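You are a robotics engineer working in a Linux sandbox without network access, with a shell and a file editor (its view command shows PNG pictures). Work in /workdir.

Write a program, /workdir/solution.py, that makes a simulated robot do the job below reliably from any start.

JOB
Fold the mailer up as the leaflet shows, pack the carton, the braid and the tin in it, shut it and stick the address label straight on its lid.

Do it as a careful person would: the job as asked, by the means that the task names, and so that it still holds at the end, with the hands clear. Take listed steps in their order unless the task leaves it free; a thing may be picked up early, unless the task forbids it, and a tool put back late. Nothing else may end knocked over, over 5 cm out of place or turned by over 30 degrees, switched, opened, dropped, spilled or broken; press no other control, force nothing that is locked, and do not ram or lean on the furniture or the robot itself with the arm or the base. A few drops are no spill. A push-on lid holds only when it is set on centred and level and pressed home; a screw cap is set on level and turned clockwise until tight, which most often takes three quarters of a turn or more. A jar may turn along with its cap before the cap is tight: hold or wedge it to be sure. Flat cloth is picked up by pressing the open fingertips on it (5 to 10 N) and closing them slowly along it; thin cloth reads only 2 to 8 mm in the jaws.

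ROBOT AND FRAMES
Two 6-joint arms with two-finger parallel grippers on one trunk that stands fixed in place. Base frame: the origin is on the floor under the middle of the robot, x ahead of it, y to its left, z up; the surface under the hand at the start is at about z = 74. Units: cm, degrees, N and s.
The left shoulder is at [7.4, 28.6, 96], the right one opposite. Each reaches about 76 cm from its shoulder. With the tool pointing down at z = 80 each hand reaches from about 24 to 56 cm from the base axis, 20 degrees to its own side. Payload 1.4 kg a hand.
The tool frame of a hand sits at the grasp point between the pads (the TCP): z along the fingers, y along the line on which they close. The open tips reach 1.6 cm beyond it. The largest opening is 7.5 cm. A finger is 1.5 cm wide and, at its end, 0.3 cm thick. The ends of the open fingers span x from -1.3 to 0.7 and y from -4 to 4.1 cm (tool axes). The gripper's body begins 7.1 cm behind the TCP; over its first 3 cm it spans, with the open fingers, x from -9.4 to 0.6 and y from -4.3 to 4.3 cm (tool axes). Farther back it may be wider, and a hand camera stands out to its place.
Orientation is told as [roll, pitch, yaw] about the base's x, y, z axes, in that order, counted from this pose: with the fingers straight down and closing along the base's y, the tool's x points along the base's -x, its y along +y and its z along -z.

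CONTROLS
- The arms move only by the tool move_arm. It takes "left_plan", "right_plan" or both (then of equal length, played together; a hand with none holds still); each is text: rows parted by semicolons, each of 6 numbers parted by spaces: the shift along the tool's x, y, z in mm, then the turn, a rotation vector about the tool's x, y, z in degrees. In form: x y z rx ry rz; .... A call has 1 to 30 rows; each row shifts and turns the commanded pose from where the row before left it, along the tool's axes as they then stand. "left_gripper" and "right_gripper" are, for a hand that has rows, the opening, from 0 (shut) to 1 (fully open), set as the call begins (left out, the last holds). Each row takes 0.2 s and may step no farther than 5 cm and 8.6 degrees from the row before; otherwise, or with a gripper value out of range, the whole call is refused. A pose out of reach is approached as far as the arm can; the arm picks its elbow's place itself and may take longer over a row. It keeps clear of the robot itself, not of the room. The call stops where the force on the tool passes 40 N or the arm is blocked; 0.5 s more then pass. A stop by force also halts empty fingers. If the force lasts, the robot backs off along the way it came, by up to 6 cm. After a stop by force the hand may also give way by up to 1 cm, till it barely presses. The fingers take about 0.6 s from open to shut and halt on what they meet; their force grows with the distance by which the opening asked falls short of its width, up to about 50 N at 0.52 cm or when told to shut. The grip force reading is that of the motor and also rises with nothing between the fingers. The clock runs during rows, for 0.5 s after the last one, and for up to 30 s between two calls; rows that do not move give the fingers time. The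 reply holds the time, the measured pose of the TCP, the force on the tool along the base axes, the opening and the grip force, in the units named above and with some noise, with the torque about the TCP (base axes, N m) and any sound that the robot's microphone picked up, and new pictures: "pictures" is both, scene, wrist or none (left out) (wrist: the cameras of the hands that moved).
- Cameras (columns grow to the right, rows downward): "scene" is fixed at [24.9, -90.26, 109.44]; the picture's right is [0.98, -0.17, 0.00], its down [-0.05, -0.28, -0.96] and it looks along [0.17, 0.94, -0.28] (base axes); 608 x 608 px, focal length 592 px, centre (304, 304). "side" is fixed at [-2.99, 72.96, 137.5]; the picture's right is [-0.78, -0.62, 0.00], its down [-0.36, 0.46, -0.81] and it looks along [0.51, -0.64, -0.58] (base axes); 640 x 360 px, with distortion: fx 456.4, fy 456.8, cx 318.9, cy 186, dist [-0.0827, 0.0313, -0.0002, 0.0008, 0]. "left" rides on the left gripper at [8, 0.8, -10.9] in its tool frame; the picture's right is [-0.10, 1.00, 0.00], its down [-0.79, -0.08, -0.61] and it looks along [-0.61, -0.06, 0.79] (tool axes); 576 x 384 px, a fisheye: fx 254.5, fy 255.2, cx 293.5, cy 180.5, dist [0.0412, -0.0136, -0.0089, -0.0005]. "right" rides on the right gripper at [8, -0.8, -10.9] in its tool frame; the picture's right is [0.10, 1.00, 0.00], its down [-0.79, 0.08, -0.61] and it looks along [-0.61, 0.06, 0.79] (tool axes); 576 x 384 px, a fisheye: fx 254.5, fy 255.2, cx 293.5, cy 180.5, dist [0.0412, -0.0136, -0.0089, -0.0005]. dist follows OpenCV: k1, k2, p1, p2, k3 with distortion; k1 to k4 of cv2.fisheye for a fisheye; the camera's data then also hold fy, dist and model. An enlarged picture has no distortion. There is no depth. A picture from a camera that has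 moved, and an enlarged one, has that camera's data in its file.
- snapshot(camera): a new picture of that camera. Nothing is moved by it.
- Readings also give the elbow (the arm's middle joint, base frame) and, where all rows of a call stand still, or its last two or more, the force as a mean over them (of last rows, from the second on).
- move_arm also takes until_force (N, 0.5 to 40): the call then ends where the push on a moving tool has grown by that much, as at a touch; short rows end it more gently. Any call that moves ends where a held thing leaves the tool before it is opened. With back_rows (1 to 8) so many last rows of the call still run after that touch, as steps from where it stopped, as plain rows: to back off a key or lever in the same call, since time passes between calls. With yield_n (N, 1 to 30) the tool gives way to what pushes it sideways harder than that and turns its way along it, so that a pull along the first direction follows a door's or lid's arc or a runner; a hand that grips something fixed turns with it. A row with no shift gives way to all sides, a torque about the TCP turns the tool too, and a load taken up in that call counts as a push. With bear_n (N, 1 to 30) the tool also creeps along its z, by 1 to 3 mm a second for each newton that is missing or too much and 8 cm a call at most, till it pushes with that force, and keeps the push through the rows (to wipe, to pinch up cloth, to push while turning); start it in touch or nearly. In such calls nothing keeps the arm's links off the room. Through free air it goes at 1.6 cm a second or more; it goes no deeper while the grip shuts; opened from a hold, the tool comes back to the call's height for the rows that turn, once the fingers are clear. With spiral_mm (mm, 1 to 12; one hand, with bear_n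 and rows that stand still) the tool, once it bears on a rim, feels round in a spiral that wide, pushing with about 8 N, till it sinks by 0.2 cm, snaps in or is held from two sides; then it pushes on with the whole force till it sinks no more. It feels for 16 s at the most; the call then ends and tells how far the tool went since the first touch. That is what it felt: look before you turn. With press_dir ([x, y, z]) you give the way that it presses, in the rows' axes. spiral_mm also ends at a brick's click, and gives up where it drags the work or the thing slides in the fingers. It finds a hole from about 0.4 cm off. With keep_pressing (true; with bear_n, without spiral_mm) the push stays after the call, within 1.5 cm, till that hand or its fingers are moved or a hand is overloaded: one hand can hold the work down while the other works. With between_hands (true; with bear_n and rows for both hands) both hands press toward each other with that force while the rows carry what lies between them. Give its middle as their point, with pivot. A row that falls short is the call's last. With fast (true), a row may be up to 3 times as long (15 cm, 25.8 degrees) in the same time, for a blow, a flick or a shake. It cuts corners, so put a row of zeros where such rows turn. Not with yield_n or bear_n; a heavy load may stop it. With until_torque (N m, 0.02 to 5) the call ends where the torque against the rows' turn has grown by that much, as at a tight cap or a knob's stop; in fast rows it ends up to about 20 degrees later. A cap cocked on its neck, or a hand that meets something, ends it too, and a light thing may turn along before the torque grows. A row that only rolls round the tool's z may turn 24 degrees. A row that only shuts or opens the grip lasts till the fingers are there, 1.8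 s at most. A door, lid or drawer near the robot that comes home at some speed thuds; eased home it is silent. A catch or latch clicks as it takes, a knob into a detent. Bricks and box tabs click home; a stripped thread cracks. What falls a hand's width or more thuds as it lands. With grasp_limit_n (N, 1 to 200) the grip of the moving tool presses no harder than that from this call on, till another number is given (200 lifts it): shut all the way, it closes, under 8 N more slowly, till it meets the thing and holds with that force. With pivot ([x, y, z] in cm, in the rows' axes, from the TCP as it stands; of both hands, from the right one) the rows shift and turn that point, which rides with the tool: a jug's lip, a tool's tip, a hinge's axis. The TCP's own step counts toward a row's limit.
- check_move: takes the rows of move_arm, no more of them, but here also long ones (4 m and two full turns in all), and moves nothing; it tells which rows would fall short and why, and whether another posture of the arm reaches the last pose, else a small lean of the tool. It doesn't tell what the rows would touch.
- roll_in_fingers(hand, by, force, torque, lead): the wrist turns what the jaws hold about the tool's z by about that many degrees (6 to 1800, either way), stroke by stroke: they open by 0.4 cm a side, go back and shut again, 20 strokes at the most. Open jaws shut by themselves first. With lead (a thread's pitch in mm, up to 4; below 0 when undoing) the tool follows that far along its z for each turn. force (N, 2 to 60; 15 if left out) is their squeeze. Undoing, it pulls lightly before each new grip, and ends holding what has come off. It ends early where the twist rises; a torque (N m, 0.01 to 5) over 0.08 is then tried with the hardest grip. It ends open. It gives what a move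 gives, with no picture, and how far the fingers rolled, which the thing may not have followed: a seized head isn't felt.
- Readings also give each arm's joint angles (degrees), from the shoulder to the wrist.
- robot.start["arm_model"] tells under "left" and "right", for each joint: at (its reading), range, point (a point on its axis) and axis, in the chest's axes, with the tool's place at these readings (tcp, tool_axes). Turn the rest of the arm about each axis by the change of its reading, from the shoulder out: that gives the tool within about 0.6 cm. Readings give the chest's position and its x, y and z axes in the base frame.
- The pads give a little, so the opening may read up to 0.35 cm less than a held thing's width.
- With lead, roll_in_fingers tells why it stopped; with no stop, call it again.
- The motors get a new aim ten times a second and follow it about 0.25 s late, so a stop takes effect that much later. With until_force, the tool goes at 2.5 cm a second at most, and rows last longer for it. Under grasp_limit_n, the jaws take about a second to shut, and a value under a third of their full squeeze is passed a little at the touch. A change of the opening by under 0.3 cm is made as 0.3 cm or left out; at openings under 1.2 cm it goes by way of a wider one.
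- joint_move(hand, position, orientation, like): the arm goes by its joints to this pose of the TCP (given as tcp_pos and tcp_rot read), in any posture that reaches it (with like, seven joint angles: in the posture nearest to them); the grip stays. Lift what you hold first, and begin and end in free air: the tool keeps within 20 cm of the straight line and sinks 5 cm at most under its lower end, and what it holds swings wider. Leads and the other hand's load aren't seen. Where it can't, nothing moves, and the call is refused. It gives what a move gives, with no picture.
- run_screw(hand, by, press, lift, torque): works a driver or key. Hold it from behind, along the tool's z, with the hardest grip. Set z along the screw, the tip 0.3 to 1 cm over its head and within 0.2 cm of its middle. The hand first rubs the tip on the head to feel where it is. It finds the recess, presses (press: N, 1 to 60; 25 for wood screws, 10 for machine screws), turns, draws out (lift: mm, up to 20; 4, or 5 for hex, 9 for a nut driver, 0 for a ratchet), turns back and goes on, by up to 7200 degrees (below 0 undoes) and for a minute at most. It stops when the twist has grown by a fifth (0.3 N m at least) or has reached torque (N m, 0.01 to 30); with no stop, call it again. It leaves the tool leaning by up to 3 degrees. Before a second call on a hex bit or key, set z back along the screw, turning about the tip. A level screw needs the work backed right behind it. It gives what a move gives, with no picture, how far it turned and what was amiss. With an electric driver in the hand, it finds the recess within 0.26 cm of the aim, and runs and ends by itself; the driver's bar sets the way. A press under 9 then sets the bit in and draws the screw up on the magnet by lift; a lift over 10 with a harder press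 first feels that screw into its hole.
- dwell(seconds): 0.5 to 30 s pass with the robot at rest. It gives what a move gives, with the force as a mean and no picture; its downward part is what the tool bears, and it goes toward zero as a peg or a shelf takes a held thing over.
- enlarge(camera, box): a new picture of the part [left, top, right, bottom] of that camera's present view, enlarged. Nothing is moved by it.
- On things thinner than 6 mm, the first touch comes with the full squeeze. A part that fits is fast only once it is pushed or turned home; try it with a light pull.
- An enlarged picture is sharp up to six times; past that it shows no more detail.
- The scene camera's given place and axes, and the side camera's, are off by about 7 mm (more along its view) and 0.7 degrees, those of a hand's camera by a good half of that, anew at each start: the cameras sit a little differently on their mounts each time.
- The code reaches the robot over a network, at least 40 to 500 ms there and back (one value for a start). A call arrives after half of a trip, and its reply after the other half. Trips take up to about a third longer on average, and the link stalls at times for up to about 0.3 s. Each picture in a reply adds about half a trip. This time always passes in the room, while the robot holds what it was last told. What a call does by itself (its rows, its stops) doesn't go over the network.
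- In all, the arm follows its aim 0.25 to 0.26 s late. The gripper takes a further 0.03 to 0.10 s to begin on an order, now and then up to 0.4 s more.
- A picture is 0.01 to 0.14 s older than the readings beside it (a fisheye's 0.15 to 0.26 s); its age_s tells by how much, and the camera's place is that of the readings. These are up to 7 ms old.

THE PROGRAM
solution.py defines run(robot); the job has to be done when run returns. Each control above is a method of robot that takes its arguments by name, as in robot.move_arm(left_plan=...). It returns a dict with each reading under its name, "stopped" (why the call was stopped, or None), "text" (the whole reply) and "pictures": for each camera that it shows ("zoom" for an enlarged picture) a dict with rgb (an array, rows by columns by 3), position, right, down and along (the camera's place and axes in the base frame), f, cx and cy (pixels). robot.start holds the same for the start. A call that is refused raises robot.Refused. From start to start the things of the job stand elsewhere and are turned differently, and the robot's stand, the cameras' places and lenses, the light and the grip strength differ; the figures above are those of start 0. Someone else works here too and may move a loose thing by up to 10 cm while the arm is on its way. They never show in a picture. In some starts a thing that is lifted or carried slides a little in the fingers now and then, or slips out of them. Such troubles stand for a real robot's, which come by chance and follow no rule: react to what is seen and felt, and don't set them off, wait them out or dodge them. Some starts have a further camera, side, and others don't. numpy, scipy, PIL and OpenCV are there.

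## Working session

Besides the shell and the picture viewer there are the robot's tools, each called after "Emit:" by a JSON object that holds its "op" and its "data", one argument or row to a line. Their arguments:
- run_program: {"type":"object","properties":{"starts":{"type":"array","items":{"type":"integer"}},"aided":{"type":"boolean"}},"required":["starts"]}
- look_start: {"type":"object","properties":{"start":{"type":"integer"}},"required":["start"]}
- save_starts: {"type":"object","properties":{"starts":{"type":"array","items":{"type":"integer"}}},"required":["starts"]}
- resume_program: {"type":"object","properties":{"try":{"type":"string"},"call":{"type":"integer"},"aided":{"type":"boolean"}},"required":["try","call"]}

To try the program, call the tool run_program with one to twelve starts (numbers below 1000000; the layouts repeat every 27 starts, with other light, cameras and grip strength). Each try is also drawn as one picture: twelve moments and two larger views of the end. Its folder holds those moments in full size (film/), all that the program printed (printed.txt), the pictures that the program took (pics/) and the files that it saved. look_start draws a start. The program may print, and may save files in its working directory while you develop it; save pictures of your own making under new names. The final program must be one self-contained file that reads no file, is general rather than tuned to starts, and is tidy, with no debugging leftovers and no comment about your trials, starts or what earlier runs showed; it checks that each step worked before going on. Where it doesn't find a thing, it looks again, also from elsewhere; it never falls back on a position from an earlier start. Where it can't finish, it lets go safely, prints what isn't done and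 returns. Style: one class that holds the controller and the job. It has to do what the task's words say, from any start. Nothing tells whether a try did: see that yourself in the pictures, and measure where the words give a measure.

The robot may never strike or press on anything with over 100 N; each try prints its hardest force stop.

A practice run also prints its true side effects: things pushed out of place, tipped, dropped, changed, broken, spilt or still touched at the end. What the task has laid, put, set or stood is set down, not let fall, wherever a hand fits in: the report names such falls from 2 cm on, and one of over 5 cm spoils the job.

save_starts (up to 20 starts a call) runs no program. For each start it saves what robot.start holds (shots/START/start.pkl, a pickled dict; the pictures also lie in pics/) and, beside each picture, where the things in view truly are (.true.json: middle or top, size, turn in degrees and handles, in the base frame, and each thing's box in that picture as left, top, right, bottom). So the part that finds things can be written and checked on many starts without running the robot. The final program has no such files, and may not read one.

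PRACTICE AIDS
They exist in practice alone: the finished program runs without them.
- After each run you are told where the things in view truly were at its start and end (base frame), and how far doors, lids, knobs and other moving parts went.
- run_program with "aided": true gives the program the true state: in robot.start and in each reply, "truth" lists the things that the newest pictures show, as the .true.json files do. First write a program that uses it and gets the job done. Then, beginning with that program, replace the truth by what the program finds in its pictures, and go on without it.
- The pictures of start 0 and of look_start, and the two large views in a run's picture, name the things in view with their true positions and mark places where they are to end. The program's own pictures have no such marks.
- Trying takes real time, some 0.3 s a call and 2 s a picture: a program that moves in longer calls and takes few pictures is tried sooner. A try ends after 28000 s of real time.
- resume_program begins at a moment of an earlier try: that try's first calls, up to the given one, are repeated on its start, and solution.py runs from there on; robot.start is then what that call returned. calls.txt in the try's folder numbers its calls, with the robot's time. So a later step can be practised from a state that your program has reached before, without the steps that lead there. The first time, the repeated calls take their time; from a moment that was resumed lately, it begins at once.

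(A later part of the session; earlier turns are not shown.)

Emit:
{"op": "run_program", "data": {
  "starts": [1026,1027,1028,1029,1031,1033]
}}

```text
start 1026: the program ran to its end; ended at 778 s after 375 calls; force stops 0; side effects: none; picture: runs/102_start1026/film.png
truly, at the start (base frame, cm): mailer middle [38.9, 1.0, 74.1], turned -22.0 degrees; carton middle [37.7, -37.2, 75.2], turned -42.0 degrees; mailer inside top [39.0, 1.4, 74.3], turned -22.0 degrees; braid middle [43.5, -31.4, 75.2], turned -49.0 degrees; tin middle [49.3, -25.4, 75.2], turned -37.0 degrees; address label middle [40.3, 43.1, 81.5], turned -97.0 degrees; mailer left back ear middle [31.6, 13.2, 74.1], turned to 0.0 degrees (shut 90.0, open 0.0); mailer left outer wall middle [26.8, 5.8, 74.1], turned to -0.0 degrees (shut 90.0, open 0.0); mailer left wall top middle [23.1, 7.3, 74.1], turned to -0.0 degrees (shut 90.0, open 0.0); mailer back wall middle [42.1, 9.2, 74.1], turned to -0.0 degrees (shut 90.0, open 0.0); mailer left inner wall middle [19.5, 8.7, 74.1], turned to -0.0 degrees (shut 90.0, open 0.0); mailer left lid wing middle [35.1, 21.2, 74.1], turned to 0.0 degrees (shut 90.0, open 0.0); mailer left front ear middle [25.2, -2.8, 74.1], turned to -0.0 degrees (shut 90.0, open 0.0); mailer lid middle [45.3, 17.3, 74.1], turned to -0.0 degrees (shut 90.0, open 0.0); mailer front wall middle [35.6, -7.1, 74.1], turned to 0.0 degrees (shut 90.0, open 0.0); mailer right back ear middle [52.5, 4.9, 74.1], turned to 0.0 degrees (shut 90.0, open 0.0)
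truly, at the end (base frame, cm): mailer middle [41.3, 4.4, 74.1], turned -85.0 degrees; carton middle [42.0, 7.0, 75.1], turned 5.0 degrees; mailer inside top [41.7, 4.4, 74.3], turned -85.0 degrees; braid middle [42.2, 1.2, 75.1], turned 5.0 degrees; tin middle [41.3, 6.8, 76.7], turned -22.0 degrees; address label middle [41.3, 2.5, 81.4], turned -85.0 degrees; mailer right wall top middle [42.1, -4.6, 81.5], turned to 87.5 degrees (shut 90.0, open 0.0); mailer right front ear middle [39.2, -4.8, 77.7], turned to 89.5 degrees (shut 90.0, open 0.0); mailer right lid wing middle [42.2, -3.1, 78.6], turned to 103.0 degrees (shut 90.0, open 0.0); mailer right outer wall middle [42.1, -4.9, 77.8], turned to 89.6 degrees (shut 90.0, open 0.0); mailer right inner wall middle [42.1, -4.2, 77.9], turned to 92.0 degrees (shut 90.0, open 0.0); mailer right back ear middle [44.9, -4.3, 77.6], turned to 89.5 degrees (shut 90.0, open 0.0); mailer left wall top middle [40.5, 13.4, 81.5], turned to 86.9 degrees (shut 90.0, open 0.0); mailer lid middle [41.3, 4.4, 81.2], turned to 91.5 degrees (shut 90.0, open 0.0); mailer left outer wall middle [40.5, 13.7, 77.8], turned to 89.6 degrees (shut 90.0, open 0.0); mailer left front ear middle [37.6, 13.1, 77.7], turned to 89.5 degrees (shut 90.0, open 0.0)
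truly, parts that move: mailer left back ear turns from 90 (shut) to 0 (open) degrees: 0 at the start, 0 to 172 on the way, 89.5 at the end; mailer left outer wall turns from 90 (shut) to 0 (open) degrees: -0 at the start, -0 to 90.4 on the way, 89.6 at the end; mailer left wall top turns from 90 (shut) to 0 (open) degrees: -0 at the start, -0 to 99 on the way, 86.9 at the end; mailer back wall turns from 90 (shut) to 0 (open) degrees: -0 at the start, -0 to 91.1 on the way, 91 at the end; mailer left inner wall turns from 90 (shut) to 0 (open) degrees: -0 at the start, -0 to 110.6 on the way, 92.6 at the end; mailer left lid wing turns from 90 (shut) to 0 (open) degrees: 0 at the start, -0.1 to 172 on the way, 103.2 at the end; mailer left front ear turns from 90 (shut) to 0 (open) degrees: -0 at the start, -31.1 to 172 on the way, 89.5 at the end; mailer lid turns from 90 (shut) to 0 (open) degrees: -0 at the start, -1 to 91.5 on the way, 91.5 at the end
The mailer is folded, packed, shut and labelled.

start 1027: the program ran to its end; ended at 693 s after 379 calls; force stops 0; side effects: none; picture: runs/102_start1027/film.png
truly, at the start (base frame, cm): mailer middle [45.6, -3.5, 74.1], turned -109.0 degrees; carton middle [58.6, -35.9, 75.2], turned 93.0 degrees; mailer inside top [46.0, -3.6, 74.3], turned -109.0 degrees; braid middle [50.4, -36.0, 75.2], turned 86.0 degrees; tin middle [42.1, -36.0, 75.2], turned 98.0 degrees; address label middle [49.9, 39.5, 81.5], turned -106.0 degrees; mailer right inner wall middle [39.0, -23.3, 74.1], turned to 0.0 degrees (shut 90.0, open 0.0); mailer right wall top middle [40.2, -19.6, 74.1], turned to 0.0 degrees (shut 90.0, open 0.0); mailer right front ear middle [33.8, -11.4, 74.1], turned to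 -0.0 degrees (shut 90.0, open 0.0); mailer right outer wall middle [41.5, -15.8, 74.1], turned to -0.0 degrees (shut 90.0, open 0.0); mailer right back ear middle [50.2, -17.0, 74.1], turned to 0.0 degrees (shut 90.0, open 0.0); order tray middle [50.4, -36.0, 74.6], turned 90.0 degrees; label feeder middle [53.8, 38.4, 77.7], turned -106.0 degrees; mailer front wall middle [37.3, -0.7, 74.1], turned to 0.0 degrees (shut 90.0, open 0.0); mailer right lid wing middle [58.6, -19.4, 74.1], turned to 0.0 degrees (shut 90.0, open 0.0); mailer back wall middle [54.0, -6.3, 74.1], turned to -0.0 degrees (shut 90.0, open 0.0)
truly, at the end (base frame, cm): mailer middle [40.7, 0.0, 74.1], turned -90.0 degrees; carton middle [41.4, 2.9, 75.1], turned -179.0 degrees; mailer inside top [41.1, 0.0, 74.3], turned -90.0 degrees; braid middle [41.3, -2.9, 75.1], turned -180.0 degrees; tin middle [41.2, 2.8, 76.7], turned 108.0 degrees; address label middle [40.8, -1.9, 81.4], turned -91.0 degrees; mailer right wall top middle [40.7, -9.0, 81.5], turned to 89.8 degrees (shut 90.0, open 0.0); mailer right front ear middle [37.8, -9.0, 77.7], turned to 89.5 degrees (shut 90.0, open 0.0); mailer right lid wing middle [40.9, -7.6, 78.6], turned to 102.9 degrees (shut 90.0, open 0.0); mailer right outer wall middle [40.7, -9.3, 77.8], turned to 89.6 degrees (shut 90.0, open 0.0); mailer right inner wall middle [40.7, -8.6, 77.9], turned to 89.6 degrees (shut 90.0, open 0.0); mailer right back ear middle [43.5, -9.0, 77.6], turned to 89.5 degrees (shut 90.0, open 0.0); mailer left wall top middle [40.7, 9.0, 81.5], turned to 86.8 degrees (shut 90.0, open 0.0); mailer lid middle [40.7, 0.0, 81.2], turned to 91.5 degrees (shut 90.0, open 0.0); mailer left outer wall middle [40.7, 9.4, 77.8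], turned to 89.6 degrees (shut 90.0, open 0.0); mailer left front ear middle [37.8, 9.0, 77.7], turned to 89.5 degrees (shut 90.0, open 0.0)
truly, parts that move: mailer right inner wall turns from 90 (shut) to 0 (open) degrees: 0 at the start, 0 to 108.5 on the way, 89.6 at the end; mailer right wall top turns from 90 (shut) to 0 (open) degrees: 0 at the start, 0 to 98.5 on the way, 89.8 at the end; mailer right front ear turns from 90 (shut) to 0 (open) degrees: -0 at the start, -24.8 to 172 on the way, 89.5 at the end; mailer right outer wall turns from 90 (shut) to 0 (open) degrees: -0 at the start, -0 to 90.4 on the way, 89.6 at the end; mailer right back ear turns from 90 (shut) to 0 (open) degrees: 0 at the start, 0 to 172 on the way, 89.5 at the end; mailer front wall turns from 90 (shut) to 0 (open) degrees: 0 at the start, -0.1 to 145.5 on the way, 89.3 at the end; mailer right lid wing turns from 90 (shut) to 0 (open) degrees: 0 at the start, -0.2 to 172 on the way, 102.9 at the end; mailer back wall turns from 90 (shut) to 0 (open) degrees: -0 at the start, -0 to 91.1 on the way, 91 at the end
The mailer is folded, packed, shut and labelled.

start 1028: the program ran to its end; ended at 713 s after 334 calls; force stops 0; side effects: parcel label is still touched; picture: runs/102_start1028/film.png
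truly, at the start (base frame, cm): mailer middle [39.3, 2.9, 74.1], turned -25.0 degrees; carton middle [33.9, -24.0, 75.2], turned -113.0 degrees; mailer inside top [39.5, 3.2, 74.3], turned -25.0 degrees; braid middle [41.3, -27.5, 75.2], turned -120.0 degrees; tin middle [48.8, -31.1, 75.2], turned -108.0 degrees; address label middle [38.7, 43.0, 81.5], turned -68.0 degrees; mailer left outer wall middle [27.6, 8.4, 74.1], turned to -0.0 degrees (shut 90.0, open 0.0); mailer left back ear middle [32.8, 15.5, 74.1], turned to 0.0 degrees (shut 90.0, open 0.0); mailer left wall top middle [24.0, 10.2, 74.1], turned to 0.0 degrees (shut 90.0, open 0.0); mailer left front ear middle [25.4, -0.1, 74.1], turned to -0.0 degrees (shut 90.0, open 0.0); mailer back wall middle [43.1, 10.8, 74.1], turned to -0.0 degrees (shut 90.0, open 0.0); mailer front wall middle [35.5, -5.0, 74.1], turned to 0.0 degrees (shut 90.0, open 0.0); mailer left inner wall middle [20.4, 11.8, 74.1], turned to 0.0 degrees (shut 90.0, open 0.0); mailer left lid wing middle [36.9, 23.2, 74.1], turned to 0.0 degrees (shut 90.0, open 0.0); mailer lid middle [46.8, 18.6, 74.1], turned to -0.0 degrees (shut 90.0, open 0.0); mailer right back ear middle [53.2, 5.9, 74.1], turned to 0.0 degrees (shut 90.0, open 0.0)
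truly, at the end (base frame, cm): mailer middle [40.9, 5.4, 74.1], turned -98.0 degrees; carton middle [41.8, 8.1, 75.1], turned 172.0 degrees; mailer inside top [41.2, 5.4, 74.3], turned -98.0 degrees; braid middle [40.2, 2.3, 75.1], turned 171.0 degrees; tin middle [41.6, 8.1, 76.7], turned -126.0 degrees; address label middle [43.6, 3.5, 85.5], turned -98.0 degrees; mailer lid middle [40.9, 5.4, 81.2], turned to 91.5 degrees (shut 90.0, open 0.0); mailer right wall top middle [39.5, -3.5, 81.5], turned to 88.8 degrees (shut 90.0, open 0.0); mailer right lid wing middle [40.0, -2.1, 78.6], turned to 102.9 degrees (shut 90.0, open 0.0); mailer back wall middle [45.9, 4.7, 77.8], turned to 91.0 degrees (shut 90.0, open 0.0); mailer tuck flap middle [36.0, 6.1, 77.7], turned to 88.2 degrees (shut 90.0, open 0.0); mailer front wall middle [35.7, 6.2, 77.8], turned to 89.3 degrees (shut 90.0, open 0.0); mailer right inner wall middle [39.6, -3.1, 77.9], turned to 90.6 degrees (shut 90.0, open 0.0); mailer left wall top middle [42.2, 14.3, 81.5], turned to 87.4 degrees (shut 90.0, open 0.0); mailer right outer wall middle [39.5, -3.8, 77.8], turned to 89.6 degrees (shut 90.0, open 0.0); mailer right back ear middle [42.3, -3.9, 77.6], turned to 89.5 degrees (shut 90.0, open 0.0)
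truly, parts that move: mailer left outer wall turns from 90 (shut) to 0 (open) degrees: -0 at the start, -0 to 90.4 on the way, 89.6 at the end; mailer left back ear turns from 90 (shut) to 0 (open) degrees: 0 at the start, 0 to 172 on the way, 89.5 at the end; mailer left wall top turns from 90 (shut) to 0 (open) degrees: 0 at the start, 0 to 99 on the way, 87.4 at the end; mailer left front ear turns from 90 (shut) to 0 (open) degrees: -0 at the start, -27.9 to 172 on the way, 89.5 at the end; mailer back wall turns from 90 (shut) to 0 (open) degrees: -0 at the start, -0 to 91.1 on the way, 91 at the end; mailer front wall turns from 90 (shut) to 0 (open) degrees: 0 at the start, 0 to 147.2 on the way, 89.3 at the end; mailer left inner wall turns from 90 (shut) to 0 (open) degrees: 0 at the start, 0 to 109.8 on the way, 92 at the end; mailer left lid wing turns from 90 (shut) to 0 (open) degrees: 0 at the start, -0.2 to 172 on the way, 103.2 at the end
Stopped because a pose is out of the right hand's reach. Not done: stick the label on.

start 1029: the program ran to its end; ended at 809 s after 418 calls; force stops 1, the hardest at 40 N; side effects: none; picture: runs/102_start1029/film.png
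truly, at the start (base frame, cm): mailer middle [37.0, 0.9, 74.1], turned -111.0 degrees; carton middle [28.5, -33.3, 75.2], turned -82.0 degrees; mailer inside top [37.4, 0.8, 74.3], turned -111.0 degrees; braid middle [36.7, -32.6, 75.2], turned -89.0 degrees; tin middle [45.0, -31.8, 75.2], turned -77.0 degrees; address label middle [35.5, 46.3, 81.5], turned -120.0 degrees; mailer front wall middle [28.8, 4.1, 74.1], turned to 0.0 degrees (shut 90.0, open 0.0); mailer left front ear middle [32.9, 14.6, 74.1], turned to -0.0 degrees (shut 90.0, open 0.0); mailer right inner wall middle [29.5, -18.6, 74.1], turned to 0.0 degrees (shut 90.0, open 0.0); order tray middle [36.7, -32.6, 74.6], turned -85.0 degrees; mailer right wall top middle [30.9, -14.9, 74.1], turned to 0.0 degrees (shut 90.0, open 0.0); mailer left outer wall middle [41.6, 13.1, 74.1], turned to -0.0 degrees (shut 90.0, open 0.0); mailer left wall top middle [43.0, 16.8, 74.1], turned to 0.0 degrees (shut 90.0, open 0.0); mailer right outer wall middle [32.3, -11.2, 74.1], turned to -0.0 degrees (shut 90.0, open 0.0); mailer right back ear middle [41.0, -12.7, 74.1], turned to 0.0 degrees (shut 90.0, open 0.0); mailer right front ear middle [24.9, -6.5, 74.1], turned to -0.0 degrees (shut 90.0, open 0.0)
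truly, at the end (base frame, cm): mailer middle [41.7, 4.2, 74.1], turned -99.0 degrees; carton middle [42.9, 6.8, 75.1], turned -8.0 degrees; mailer inside top [42.1, 4.2, 74.3], turned -99.0 degrees; braid middle [41.9, 0.9, 75.1], turned -9.0 degrees; tin middle [42.9, 6.6, 76.7], turned -76.0 degrees; address label middle [41.7, 2.3, 81.4], turned -99.0 degrees; mailer right wall top middle [40.3, -4.7, 81.5], turned to 85.9 degrees (shut 90.0, open 0.0); mailer right lid wing middle [40.8, -3.3, 78.6], turned to 102.9 degrees (shut 90.0, open 0.0); mailer right outer wall middle [40.3, -5.0, 77.8], turned to 89.6 degrees (shut 90.0, open 0.0); mailer right inner wall middle [40.4, -4.3, 77.9], turned to 93.5 degrees (shut 90.0, open 0.0); mailer left wall top middle [43.2, 13.1, 81.5], turned to 87.5 degrees (shut 90.0, open 0.0); mailer lid middle [41.8, 4.2, 81.2], turned to 91.5 degrees (shut 90.0, open 0.0); mailer left outer wall middle [43.2, 13.5, 77.8], turned to 89.6 degrees (shut 90.0, open 0.0); mailer left front ear middle [40.3, 13.6, 77.7], turned to 89.8 degrees (shut 90.0, open 0.0); mailer left inner wall middle [43.1, 12.7, 77.9], turned to 91.9 degrees (shut 90.0, open 0.0); mailer front wall middle [36.6, 5.0, 77.8], turned to 89.3 degrees (shut 90.0, open 0.0)
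truly, parts that move: mailer front wall turns from 90 (shut) to 0 (open) degrees: 0 at the start, 0 to 150.6 on the way, 89.3 at the end; mailer left front ear turns from 90 (shut) to 0 (open) degrees: -0 at the start, -42.5 to 172 on the way, 89.8 at the end; mailer right inner wall turns from 90 (shut) to 0 (open) degrees: 0 at the start, 0 to 111 on the way, 93.5 at the end; mailer right wall top turns from 90 (shut) to 0 (open) degrees: 0 at the start, 0 to 98.6 on the way, 85.9 at the end; mailer left outer wall turns from 90 (shut) to 0 (open) degrees: -0 at the start, -0 to 90.4 on the way, 89.6 at the end; mailer left wall top turns from 90 (shut) to 0 (open) degrees: 0 at the start, 0 to 99 on the way, 87.5 at the end; mailer right outer wall turns from 90 (shut) to 0 (open) degrees: -0 at the start, -0 to 90.4 on the way, 89.6 at the end; mailer right back ear turns from 90 (shut) to 0 (open) degrees: 0 at the start, 0 to 172 on the way, 89.5 at the end
The mailer is folded, packed, shut and labelled.

start 1031: the program ran to its end; ended at 667 s after 352 calls; force stops 0; side effects: none; picture: runs/102_start1031/film.png
truly, at the start (base frame, cm): mailer middle [40.5, 5.3, 74.1], turned -93.0 degrees; carton middle [47.9, -28.7, 75.2], turned 177.0 degrees; mailer inside top [40.9, 5.3, 74.3], turned -93.0 degrees; braid middle [47.0, -36.9, 75.2], turned 170.0 degrees; tin middle [46.2, -45.1, 75.2], turned -178.0 degrees; address label middle [42.0, 38.3, 81.5], turned -115.0 degrees; mailer front wall middle [31.7, 5.7, 74.1], turned to -0.0 degrees (shut 90.0, open 0.0); mailer right inner wall middle [39.5, -15.5, 74.1], turned to 0.0 degrees (shut 90.0, open 0.0); mailer left front ear middle [32.4, 17.0, 74.1], turned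 to -0.0 degrees (shut 90.0, open 0.0); mailer right wall top middle [39.7, -11.6, 74.1], turned to 0.0 degrees (shut 90.0, open 0.0); mailer left outer wall middle [41.1, 18.3, 74.1], turned to -0.0 degrees (shut 90.0, open 0.0); mailer right outer wall middle [39.9, -7.7, 74.1], turned to -0.0 degrees (shut 90.0, open 0.0); mailer right front ear middle [31.3, -5.5, 74.1], turned to -0.0 degrees (shut 90.0, open 0.0); mailer left wall top middle [41.3, 22.3, 74.1], turned to 0.0 degrees (shut 90.0, open 0.0); mailer back wall middle [49.3, 4.9, 74.1], turned to -0.0 degrees (shut 90.0, open 0.0); mailer left back ear middle [49.6, 16.2, 74.1], turned to 0.0 degrees (shut 90.0, open 0.0)
truly, at the end (base frame, cm): mailer middle [43.5, -1.9, 74.1], turned -110.0 degrees; mailer inside top [43.9, -2.1, 74.3], turned -110.0 degrees; braid middle [42.9, -5.5, 75.1], turned 159.0 degrees; tin middle [44.6, 0.4, 76.7], turned 170.0 degrees; address label middle [43.2, -3.7, 81.4], turned -110.0 degrees; mailer right wall top middle [40.4, -10.4, 81.5], turned to 87.2 degrees (shut 90.0, open 0.0); mailer right front ear middle [37.7, -9.4, 77.7], turned to 89.8 degrees (shut 90.0, open 0.0); mailer right lid wing middle [41.2, -9.2, 78.6], turned to 102.9 degrees (shut 90.0, open 0.0); mailer right outer wall middle [40.3, -10.7, 77.8], turned to 89.6 degrees (shut 90.0, open 0.0); mailer right inner wall middle [40.6, -10.1, 77.9], turned to 92.2 degrees (shut 90.0, open 0.0); mailer right back ear middle [43.1, -11.4, 77.6], turned to 89.5 degrees (shut 90.0, open 0.0); mailer left wall top middle [46.6, 6.5, 81.5], turned to 90.0 degrees (shut 90.0, open 0.0); mailer lid middle [43.5, -1.9, 81.2], turned to 91.5 degrees (shut 90.0, open 0.0); mailer left outer wall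 middle [46.7, 6.9, 77.8], turned to 89.6 degrees (shut 90.0, open 0.0); mailer left front ear middle [43.8, 7.5, 77.7], turned to 89.8 degrees (shut 90.0, open 0.0); mailer left inner wall middle [46.4, 6.2, 77.9], turned to 89.4 degrees (shut 90.0, open 0.0)
truly, parts that move: mailer front wall turns from 90 (shut) to 0 (open) degrees: -0 at the start, -0 to 151 on the way, 89.3 at the end; mailer right inner wall turns from 90 (shut) to 0 (open) degrees: 0 at the start, 0 to 109.7 on the way, 92.2 at the end; mailer left front ear turns from 90 (shut) to 0 (open) degrees: -0 at the start, -43.7 to 172 on the way, 89.8 at the end; mailer right wall top turns from 90 (shut) to 0 (open) degrees: 0 at the start, 0 to 94.9 on the way, 87.2 at the end; mailer left outer wall turns from 90 (shut) to 0 (open) degrees: -0 at the start, -0 to 90.4 on the way, 89.6 at the end; mailer right outer wall turns from 90 (shut) to 0 (open) degrees: -0 at the start, -0 to 90.4 on the way, 89.6 at the end; mailer right front ear turns from 90 (shut) to 0 (open) degrees: -0 at the start, -43.7 to 172 on the way, 89.8 at the end; mailer left wall top turns from 90 (shut) to 0 (open) degrees: 0 at the start, 0 to 98.9 on the way, 90 at the end
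The mailer is folded, packed, shut and labelled.

start 1033: the program ran to its end; ended at 809 s after 411 calls; force stops 0; side effects: none; picture: runs/102_start1033/film.png
truly, at the start (base frame, cm): mailer middle [33.7, 1.6, 74.1], turned -82.0 degrees; carton middle [42.6, -32.0, 75.2], turned 92.0 degrees; mailer inside top [34.1, 1.6, 74.3], turned -82.0 degrees; braid middle [34.4, -31.8, 75.2], turned 85.0 degrees; tin middle [26.1, -31.6, 75.2], turned 97.0 degrees; address label middle [36.9, 37.2, 81.5], turned -68.0 degrees; mailer right inner wall middle [36.5, -19.1, 74.1], turned to 0.0 degrees (shut 90.0, open 0.0); mailer right wall top middle [36.0, -15.3, 74.1], turned to 0.0 degrees (shut 90.0, open 0.0); mailer front wall middle [25.0, 0.4, 74.1], turned to -0.0 degrees (shut 90.0, open 0.0); mailer left front ear middle [23.7, 11.6, 74.1], turned to -0.0 degrees (shut 90.0, open 0.0); mailer right outer wall middle [35.4, -11.3, 74.1], turned to -0.0 degrees (shut 90.0, open 0.0); mailer left outer wall middle [32.0, 14.5, 74.1], turned to -0.0 degrees (shut 90.0, open 0.0); mailer right front ear middle [26.6, -10.7, 74.1], turned to -0.0 degrees (shut 90.0, open 0.0); order tray middle [34.4, -31.8, 74.6], turned 89.0 degrees; mailer left wall top middle [31.5, 18.4, 74.1], turned to 0.0 degrees (shut 90.0, open 0.0); mailer right back ear middle [43.8, -8.5, 74.1], turned to 0.0 degrees (shut 90.0, open 0.0)
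truly, at the end (base frame, cm): mailer middle [40.1, 1.8, 74.1], turned -90.0 degrees; carton middle [40.4, 4.5, 75.1], turned -180.0 degrees; mailer inside top [40.5, 1.8, 74.3], turned -90.0 degrees; braid middle [40.0, -1.3, 75.1], turned 180.0 degrees; tin middle [39.8, 4.5, 76.7], turned 28.0 degrees; address label middle [40.3, -0.3, 81.4], turned -90.0 degrees; mailer right wall top middle [40.1, -7.2, 81.5], turned to 86.9 degrees (shut 90.0, open 0.0); mailer right front ear middle [37.2, -7.2, 77.7], turned to 89.5 degrees (shut 90.0, open 0.0); mailer right lid wing middle [40.4, -5.8, 78.6], turned to 103.0 degrees (shut 90.0, open 0.0); mailer right outer wall middle [40.1, -7.6, 77.8], turned to 89.6 degrees (shut 90.0, open 0.0); mailer right inner wall middle [40.1, -6.9, 77.9], turned to 92.5 degrees (shut 90.0, open 0.0); mailer right back ear middle [42.9, -7.2, 77.6], turned to 89.5 degrees (shut 90.0, open 0.0); mailer left wall top middle [40.1, 10.8, 81.5], turned to 86.6 degrees (shut 90.0, open 0.0); mailer lid middle [40.1, 1.8, 81.2], turned to 91.5 degrees (shut 90.0, open 0.0); mailer left outer wall middle [40.1, 11.1, 77.8], turned to 89.6 degrees (shut 90.0, open 0.0); mailer left front ear middle [37.2, 10.8, 77.7], turned to 89.5 degrees (shut 90.0, open 0.0)
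truly, parts that move: mailer right inner wall turns from 90 (shut) to 0 (open) degrees: 0 at the start, 0 to 110.7 on the way, 92.5 at the end; mailer right wall top turns from 90 (shut) to 0 (open) degrees: 0 at the start, 0 to 98.9 on the way, 86.9 at the end; mailer front wall turns from 90 (shut) to 0 (open) degrees: -0 at the start, -0 to 147.3 on the way, 89.3 at the end; mailer left front ear turns from 90 (shut) to 0 (open) degrees: -0 at the start, -27.9 to 172 on the way, 89.5 at the end; mailer right outer wall turns from 90 (shut) to 0 (open) degrees: -0 at the start, -0 to 90.4 on the way, 89.6 at the end; mailer left outer wall turns from 90 (shut) to 0 (open) degrees: -0 at the start, -0 to 90.4 on the way, 89.6 at the end; mailer right front ear turns from 90 (shut) to 0 (open) degrees: -0 at the start, -27.9 to 172 on the way, 89.5 at the end; mailer left wall top turns from 90 (shut) to 0 (open) degrees: 0 at the start, 0 to 98.9 on the way, 86.6 at the end
The mailer is folded, packed, shut and labelled.
```

```bash
cd /workdir; cat src/6_label.py; tail -25 runs/102_start1028/calls.txt | cut -c1-260
```

```text
    # ------------------------------------------------------------ the label

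    def spot_label(self):
        """Looks at the feeder until the label is seen from straight in front of it; gives its place."""
        place, sure = np.r_[self.feeder.mean(0) - (4, 0), -90], False
        for up in (9, 5, 5, 12, 5, 5):
            def at(pitch):
                return pose((0, -3.2, FEEDER + up), across('left', 0, pitch))

            pitch = self.least_pitch('left', lambda p: [at(p)], range(0, 46, 5), place)
            self.drive({'left': self.swing('left', at(pitch), place)}, {'left': OPENING}, step=4)
            seen, share = find_label(self.view('left'), place, FEEDER)
            self.log('== label', seen, share)
            if share > .45:
                if sure and (np.abs(seen - place) < [1.5, 1.5, 6]).all():
                    return seen
                place = seen
            sure = share > .45
        raise Trouble('the label was not found')

    @staticmethod
    def picking(turn, tilt, side):
        """Poses in the label's frame: before its free end, round it, pinching it, and peeling it off."""
        axes, low = edgewise(turn, tilt, side), np.array([0, -2.4, FEEDER + .1])
        back, tip = -unit(axes[:, 2] * [1, 1, 0]), np.array([0, -1.45 - 1.5 * cos(tilt), FEEDER + 1.5 * sin(tilt)])
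        points = low + 4 * back + 5 * Z, low + 3.5 * back, low, tip, tip + 2 * Z, tip + 8 * Z
        return [pose(point, axes) for point in points]

    @staticmethod
    def laying(turn, side, v=0):
        """Poses that set the label's far end on the lid, lower the rest and then back out from under it."""
        points = (0, -.95, 7.5), (0, -.95, 5.1), (0, -2.15, 3.3), (0, -2.65, 1.1), (0, -5.55, 1.3), (-6, -5.8, 7)
        return [pose(np.add((LABEL_AT, v, HEIGHT + CARD / 2), point), edgewise(turn, 40, side)) for point in points]

    def plan_label(self, label):
        """The way of holding the label and the place for the box that leave the left arm most room."""
        room, plans = [u + 1j * v for u in range(-14, 15, 2) for v in range(-6, 7, 2)], []
        for side, turn in ((-1, 0), (-1, 8), (-1, -15), (1, 0), (1, -15), (1, -30)):
            leeway, tilt = max((min(2.5, self.leeway('left', self.picking(turn, tilt, side)[1::2], label)), tilt)
                               for tilt in (45, 38, 30))
            plans.append((2.5 - leeway + abs(turn) / 50 + side / 2, turn, tilt, side))
        best = np.inf,
        for cost, turn, tilt, side in sorted(plans):
            if cost < best[0]:
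                poses = [self.laying(turn + askew, side)[k] for askew, k in ((5, 0), (-5, 0), (0, 4), (0, 5))]
                place, more = self.roomy_place(room, [('left', target) for target in poses], 2.5)
                best = min(best, (cost + more, turn, tilt, side, place), key=lambda plan: plan[0])
        self.log('== plan', best)
        return best[1:]

    def turn_box(self, goal):
        """Slides the shut box to a place between a fingertip of each hand."""
        def at(hand, out, up=0, force=0):
            return leaning(hand, pitches[hand], out, up, force)

        def leaning(hand, pitch, out=0, up=0, force=0):
            g = SIDE[hand]
            return pose((g * (OUTER + .35 + out), 0, 3 + up), across(hand, 25, pitch), push=-g * force * U)

        pitches = {hand: max(self.least_pitch(hand, lambda p: [leaning(hand, p), leaning(hand, p, 4, 8)],
                                              range(10, 51, 5), place) for place in (self.place, goal))
                   for hand in HANDS}
        self.move({hand: [at(hand, 4, 8), at(hand, 3, 3), at(hand, 1)] for hand in HANDS}, BOTH_SHUT)
        self.move({hand: [at(hand, 0), at(hand, 0, 0, 6)] for hand in HANDS}, step=.4, hold=1)
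        self.drive({hand: [self.to_base(at(hand, 0, 0, 6), place) for place in np.linspace(self.place, goal, 5)]
                    for hand in HANDS}, step=1, hold=1)
        self.place = goal
        self.move({hand: [at(hand, 0), at(hand, 1.5), at(hand, 3, 3), at(hand, 4, 8), self.aside(hand)]
                   for hand in HANDS})

    def pick_label(self, label, turn, tilt, side):
        """Pinches the label's free end and peels it off the feeder."""
        above, before, around, pinch, *peeling = self.picking(turn, tilt, side)
        self.drive({'left': self.swing('left', above, label)}, {'left': 3})
        self.go('left', before, place=label, step=2)
        self.go('left', around, place=label, step=.7, hold=1)
        self.go('left', pinch, place=label, grip=0, hold=5, step=.4, grasp_limit_n=20)
        self.go('left', peeling[0], place=label, step=.5)
        self.go('left', peeling[1], place=label, step=1)

    def dab(self, u, v, up=0, force=0):
        """The pose with the right hand's shut fingertips on the label."""
        return pose((u, v, HEIGHT + CARD / 2 + up), along('right', 40, -12), tip_for(30), -force * Z)

    def lay_label(self, turn, side):
        """Lays the held label on the lid from its far end on, and smooths it down; tells whether it was in the hand."""
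        above = self.laying(turn, side)[0]
        self.go('right', self.hover('right', (12.5, 5.5, 15), along('right', 15)), grip=OPENING)
        self.drive({'left': self.swing('left', lifted(above, (-14, -2, 2))) + [self.to_base(above)]}, hold=1)
        tcp, tool, _ = self.where('left')
        hanging = frame_of(self.place)[1] @ spin(-47 * U)
        (out, askew), share = find_held_label(self.view('right'), tcp + TIP * tool[:, 2], hanging)
        self.log('== held', np.array([out, askew, share]))
        if share < .4:
            return False
        ways = (self.laying(turn - part * askew, side, -.7 * part * out) for part in (1, .7, .4) if share > .7)
        above, *lowering, out, away = next((way for way in ways if self.reaches('left', way)), self.laying(turn, side))
        beside = pose((13, 3, 12), along('right', 40))
        self.move({'left': [above], 'right': [beside]}, {'right': 0}, hold=1)
        self.go('left', *lowering, step=.5)
        self.go('right', self.dab(LABEL_AT, 2.8, 3), self.dab(LABEL_AT, 2.8, 1))
        top, _ = self.press('right', lambda up, push: self.dab(LABEL_AT, 2.8, up, push), 9)
        self.go('left', lowering[-1], grip=1, hold=3)
        self.go('left', out, step=.4)
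        self.go('right', self.dab(LABEL_AT, 2.8, top), self.dab(LABEL_AT, 2.8, top + 2), beside)
        self.go('left', away, step=2)
        self.drive({'left': self.swing('left', self.aside('left', 23))})
        self.go('right', self.dab(LABEL_AT, 2.8, top + 3))
        way = []
        for k, v in enumerate(np.linspace(3.6, -3.6, 10)):
            u = LABEL_AT + 1.5 * (-1) ** k
            way += [self.dab(u, v, top + up, push) for up, push in [(.8, 0), (0, 0), *[(0, 6)] * 3, (0, 0), (.8, 0)]]
        self.go('right', *way, step=.8)
        return True

    def stick_label(self):
        """Takes the label from the feeder and sticks it on the lid."""
        for _ in range(3):
            self.move({hand: [self.aside(hand)] for hand in HANDS}, BOTH_OPEN)
            label = self.spot_label()
            turn, tilt, side, goal = self.plan_label(label)
            if np.abs(goal - self.place).max() > .1:
                self.drive({'left': self.swing('left', self.aside('left'))})
                self.turn_box(goal)
                label = self.spot_label()
            self.pick_label(label, turn, tilt, side)
            self.look(['right'])
            if self.lay_label(turn, side):
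                break
        else:
            raise Trouble('the label could not be picked up')
        self.go('right', self.dab(LABEL_AT, 0, 6), self.hover('right', (-3, -1, 15), along('right')), grip=OPENING)
        place, share = find_label(self.view('right'), self.place, HEIGHT + CARD / 2, 12)
        self.log('== stuck', place, share)
        self.go('right', self.hover('right', (14, -3, 17), along('right')))
        if share < .5 or abs(place[2] - self.place[2]) > 8:
            raise Trouble('the label is not seen straight on the lid')
310 662.4 s move_arm
311 664.2 s move_arm
312 667.3 s move_arm
313 669.1 s move_arm
314 669.5 s snapshot
315 670.1 s snapshot
316 673.9 s move_arm
317 676.8 s move_arm
318 677.2 s snapshot
319 679.1 s move_arm
320 679.5 s snapshot
321 684.2 s move_arm
322 685.7 s move_arm
323 687.8 s move_arm
324 690.2 s move_arm
325 691.9 s move_arm
326 694.0 s move_arm
327 694.4 s snapshot
328 698.2 s move_arm
329 702.4 s move_arm
330 702.7 s snapshot
331 704.8 s move_arm
332 708.7 s move_arm
333 710.8 s move_arm
334 712.7 s move_arm
```

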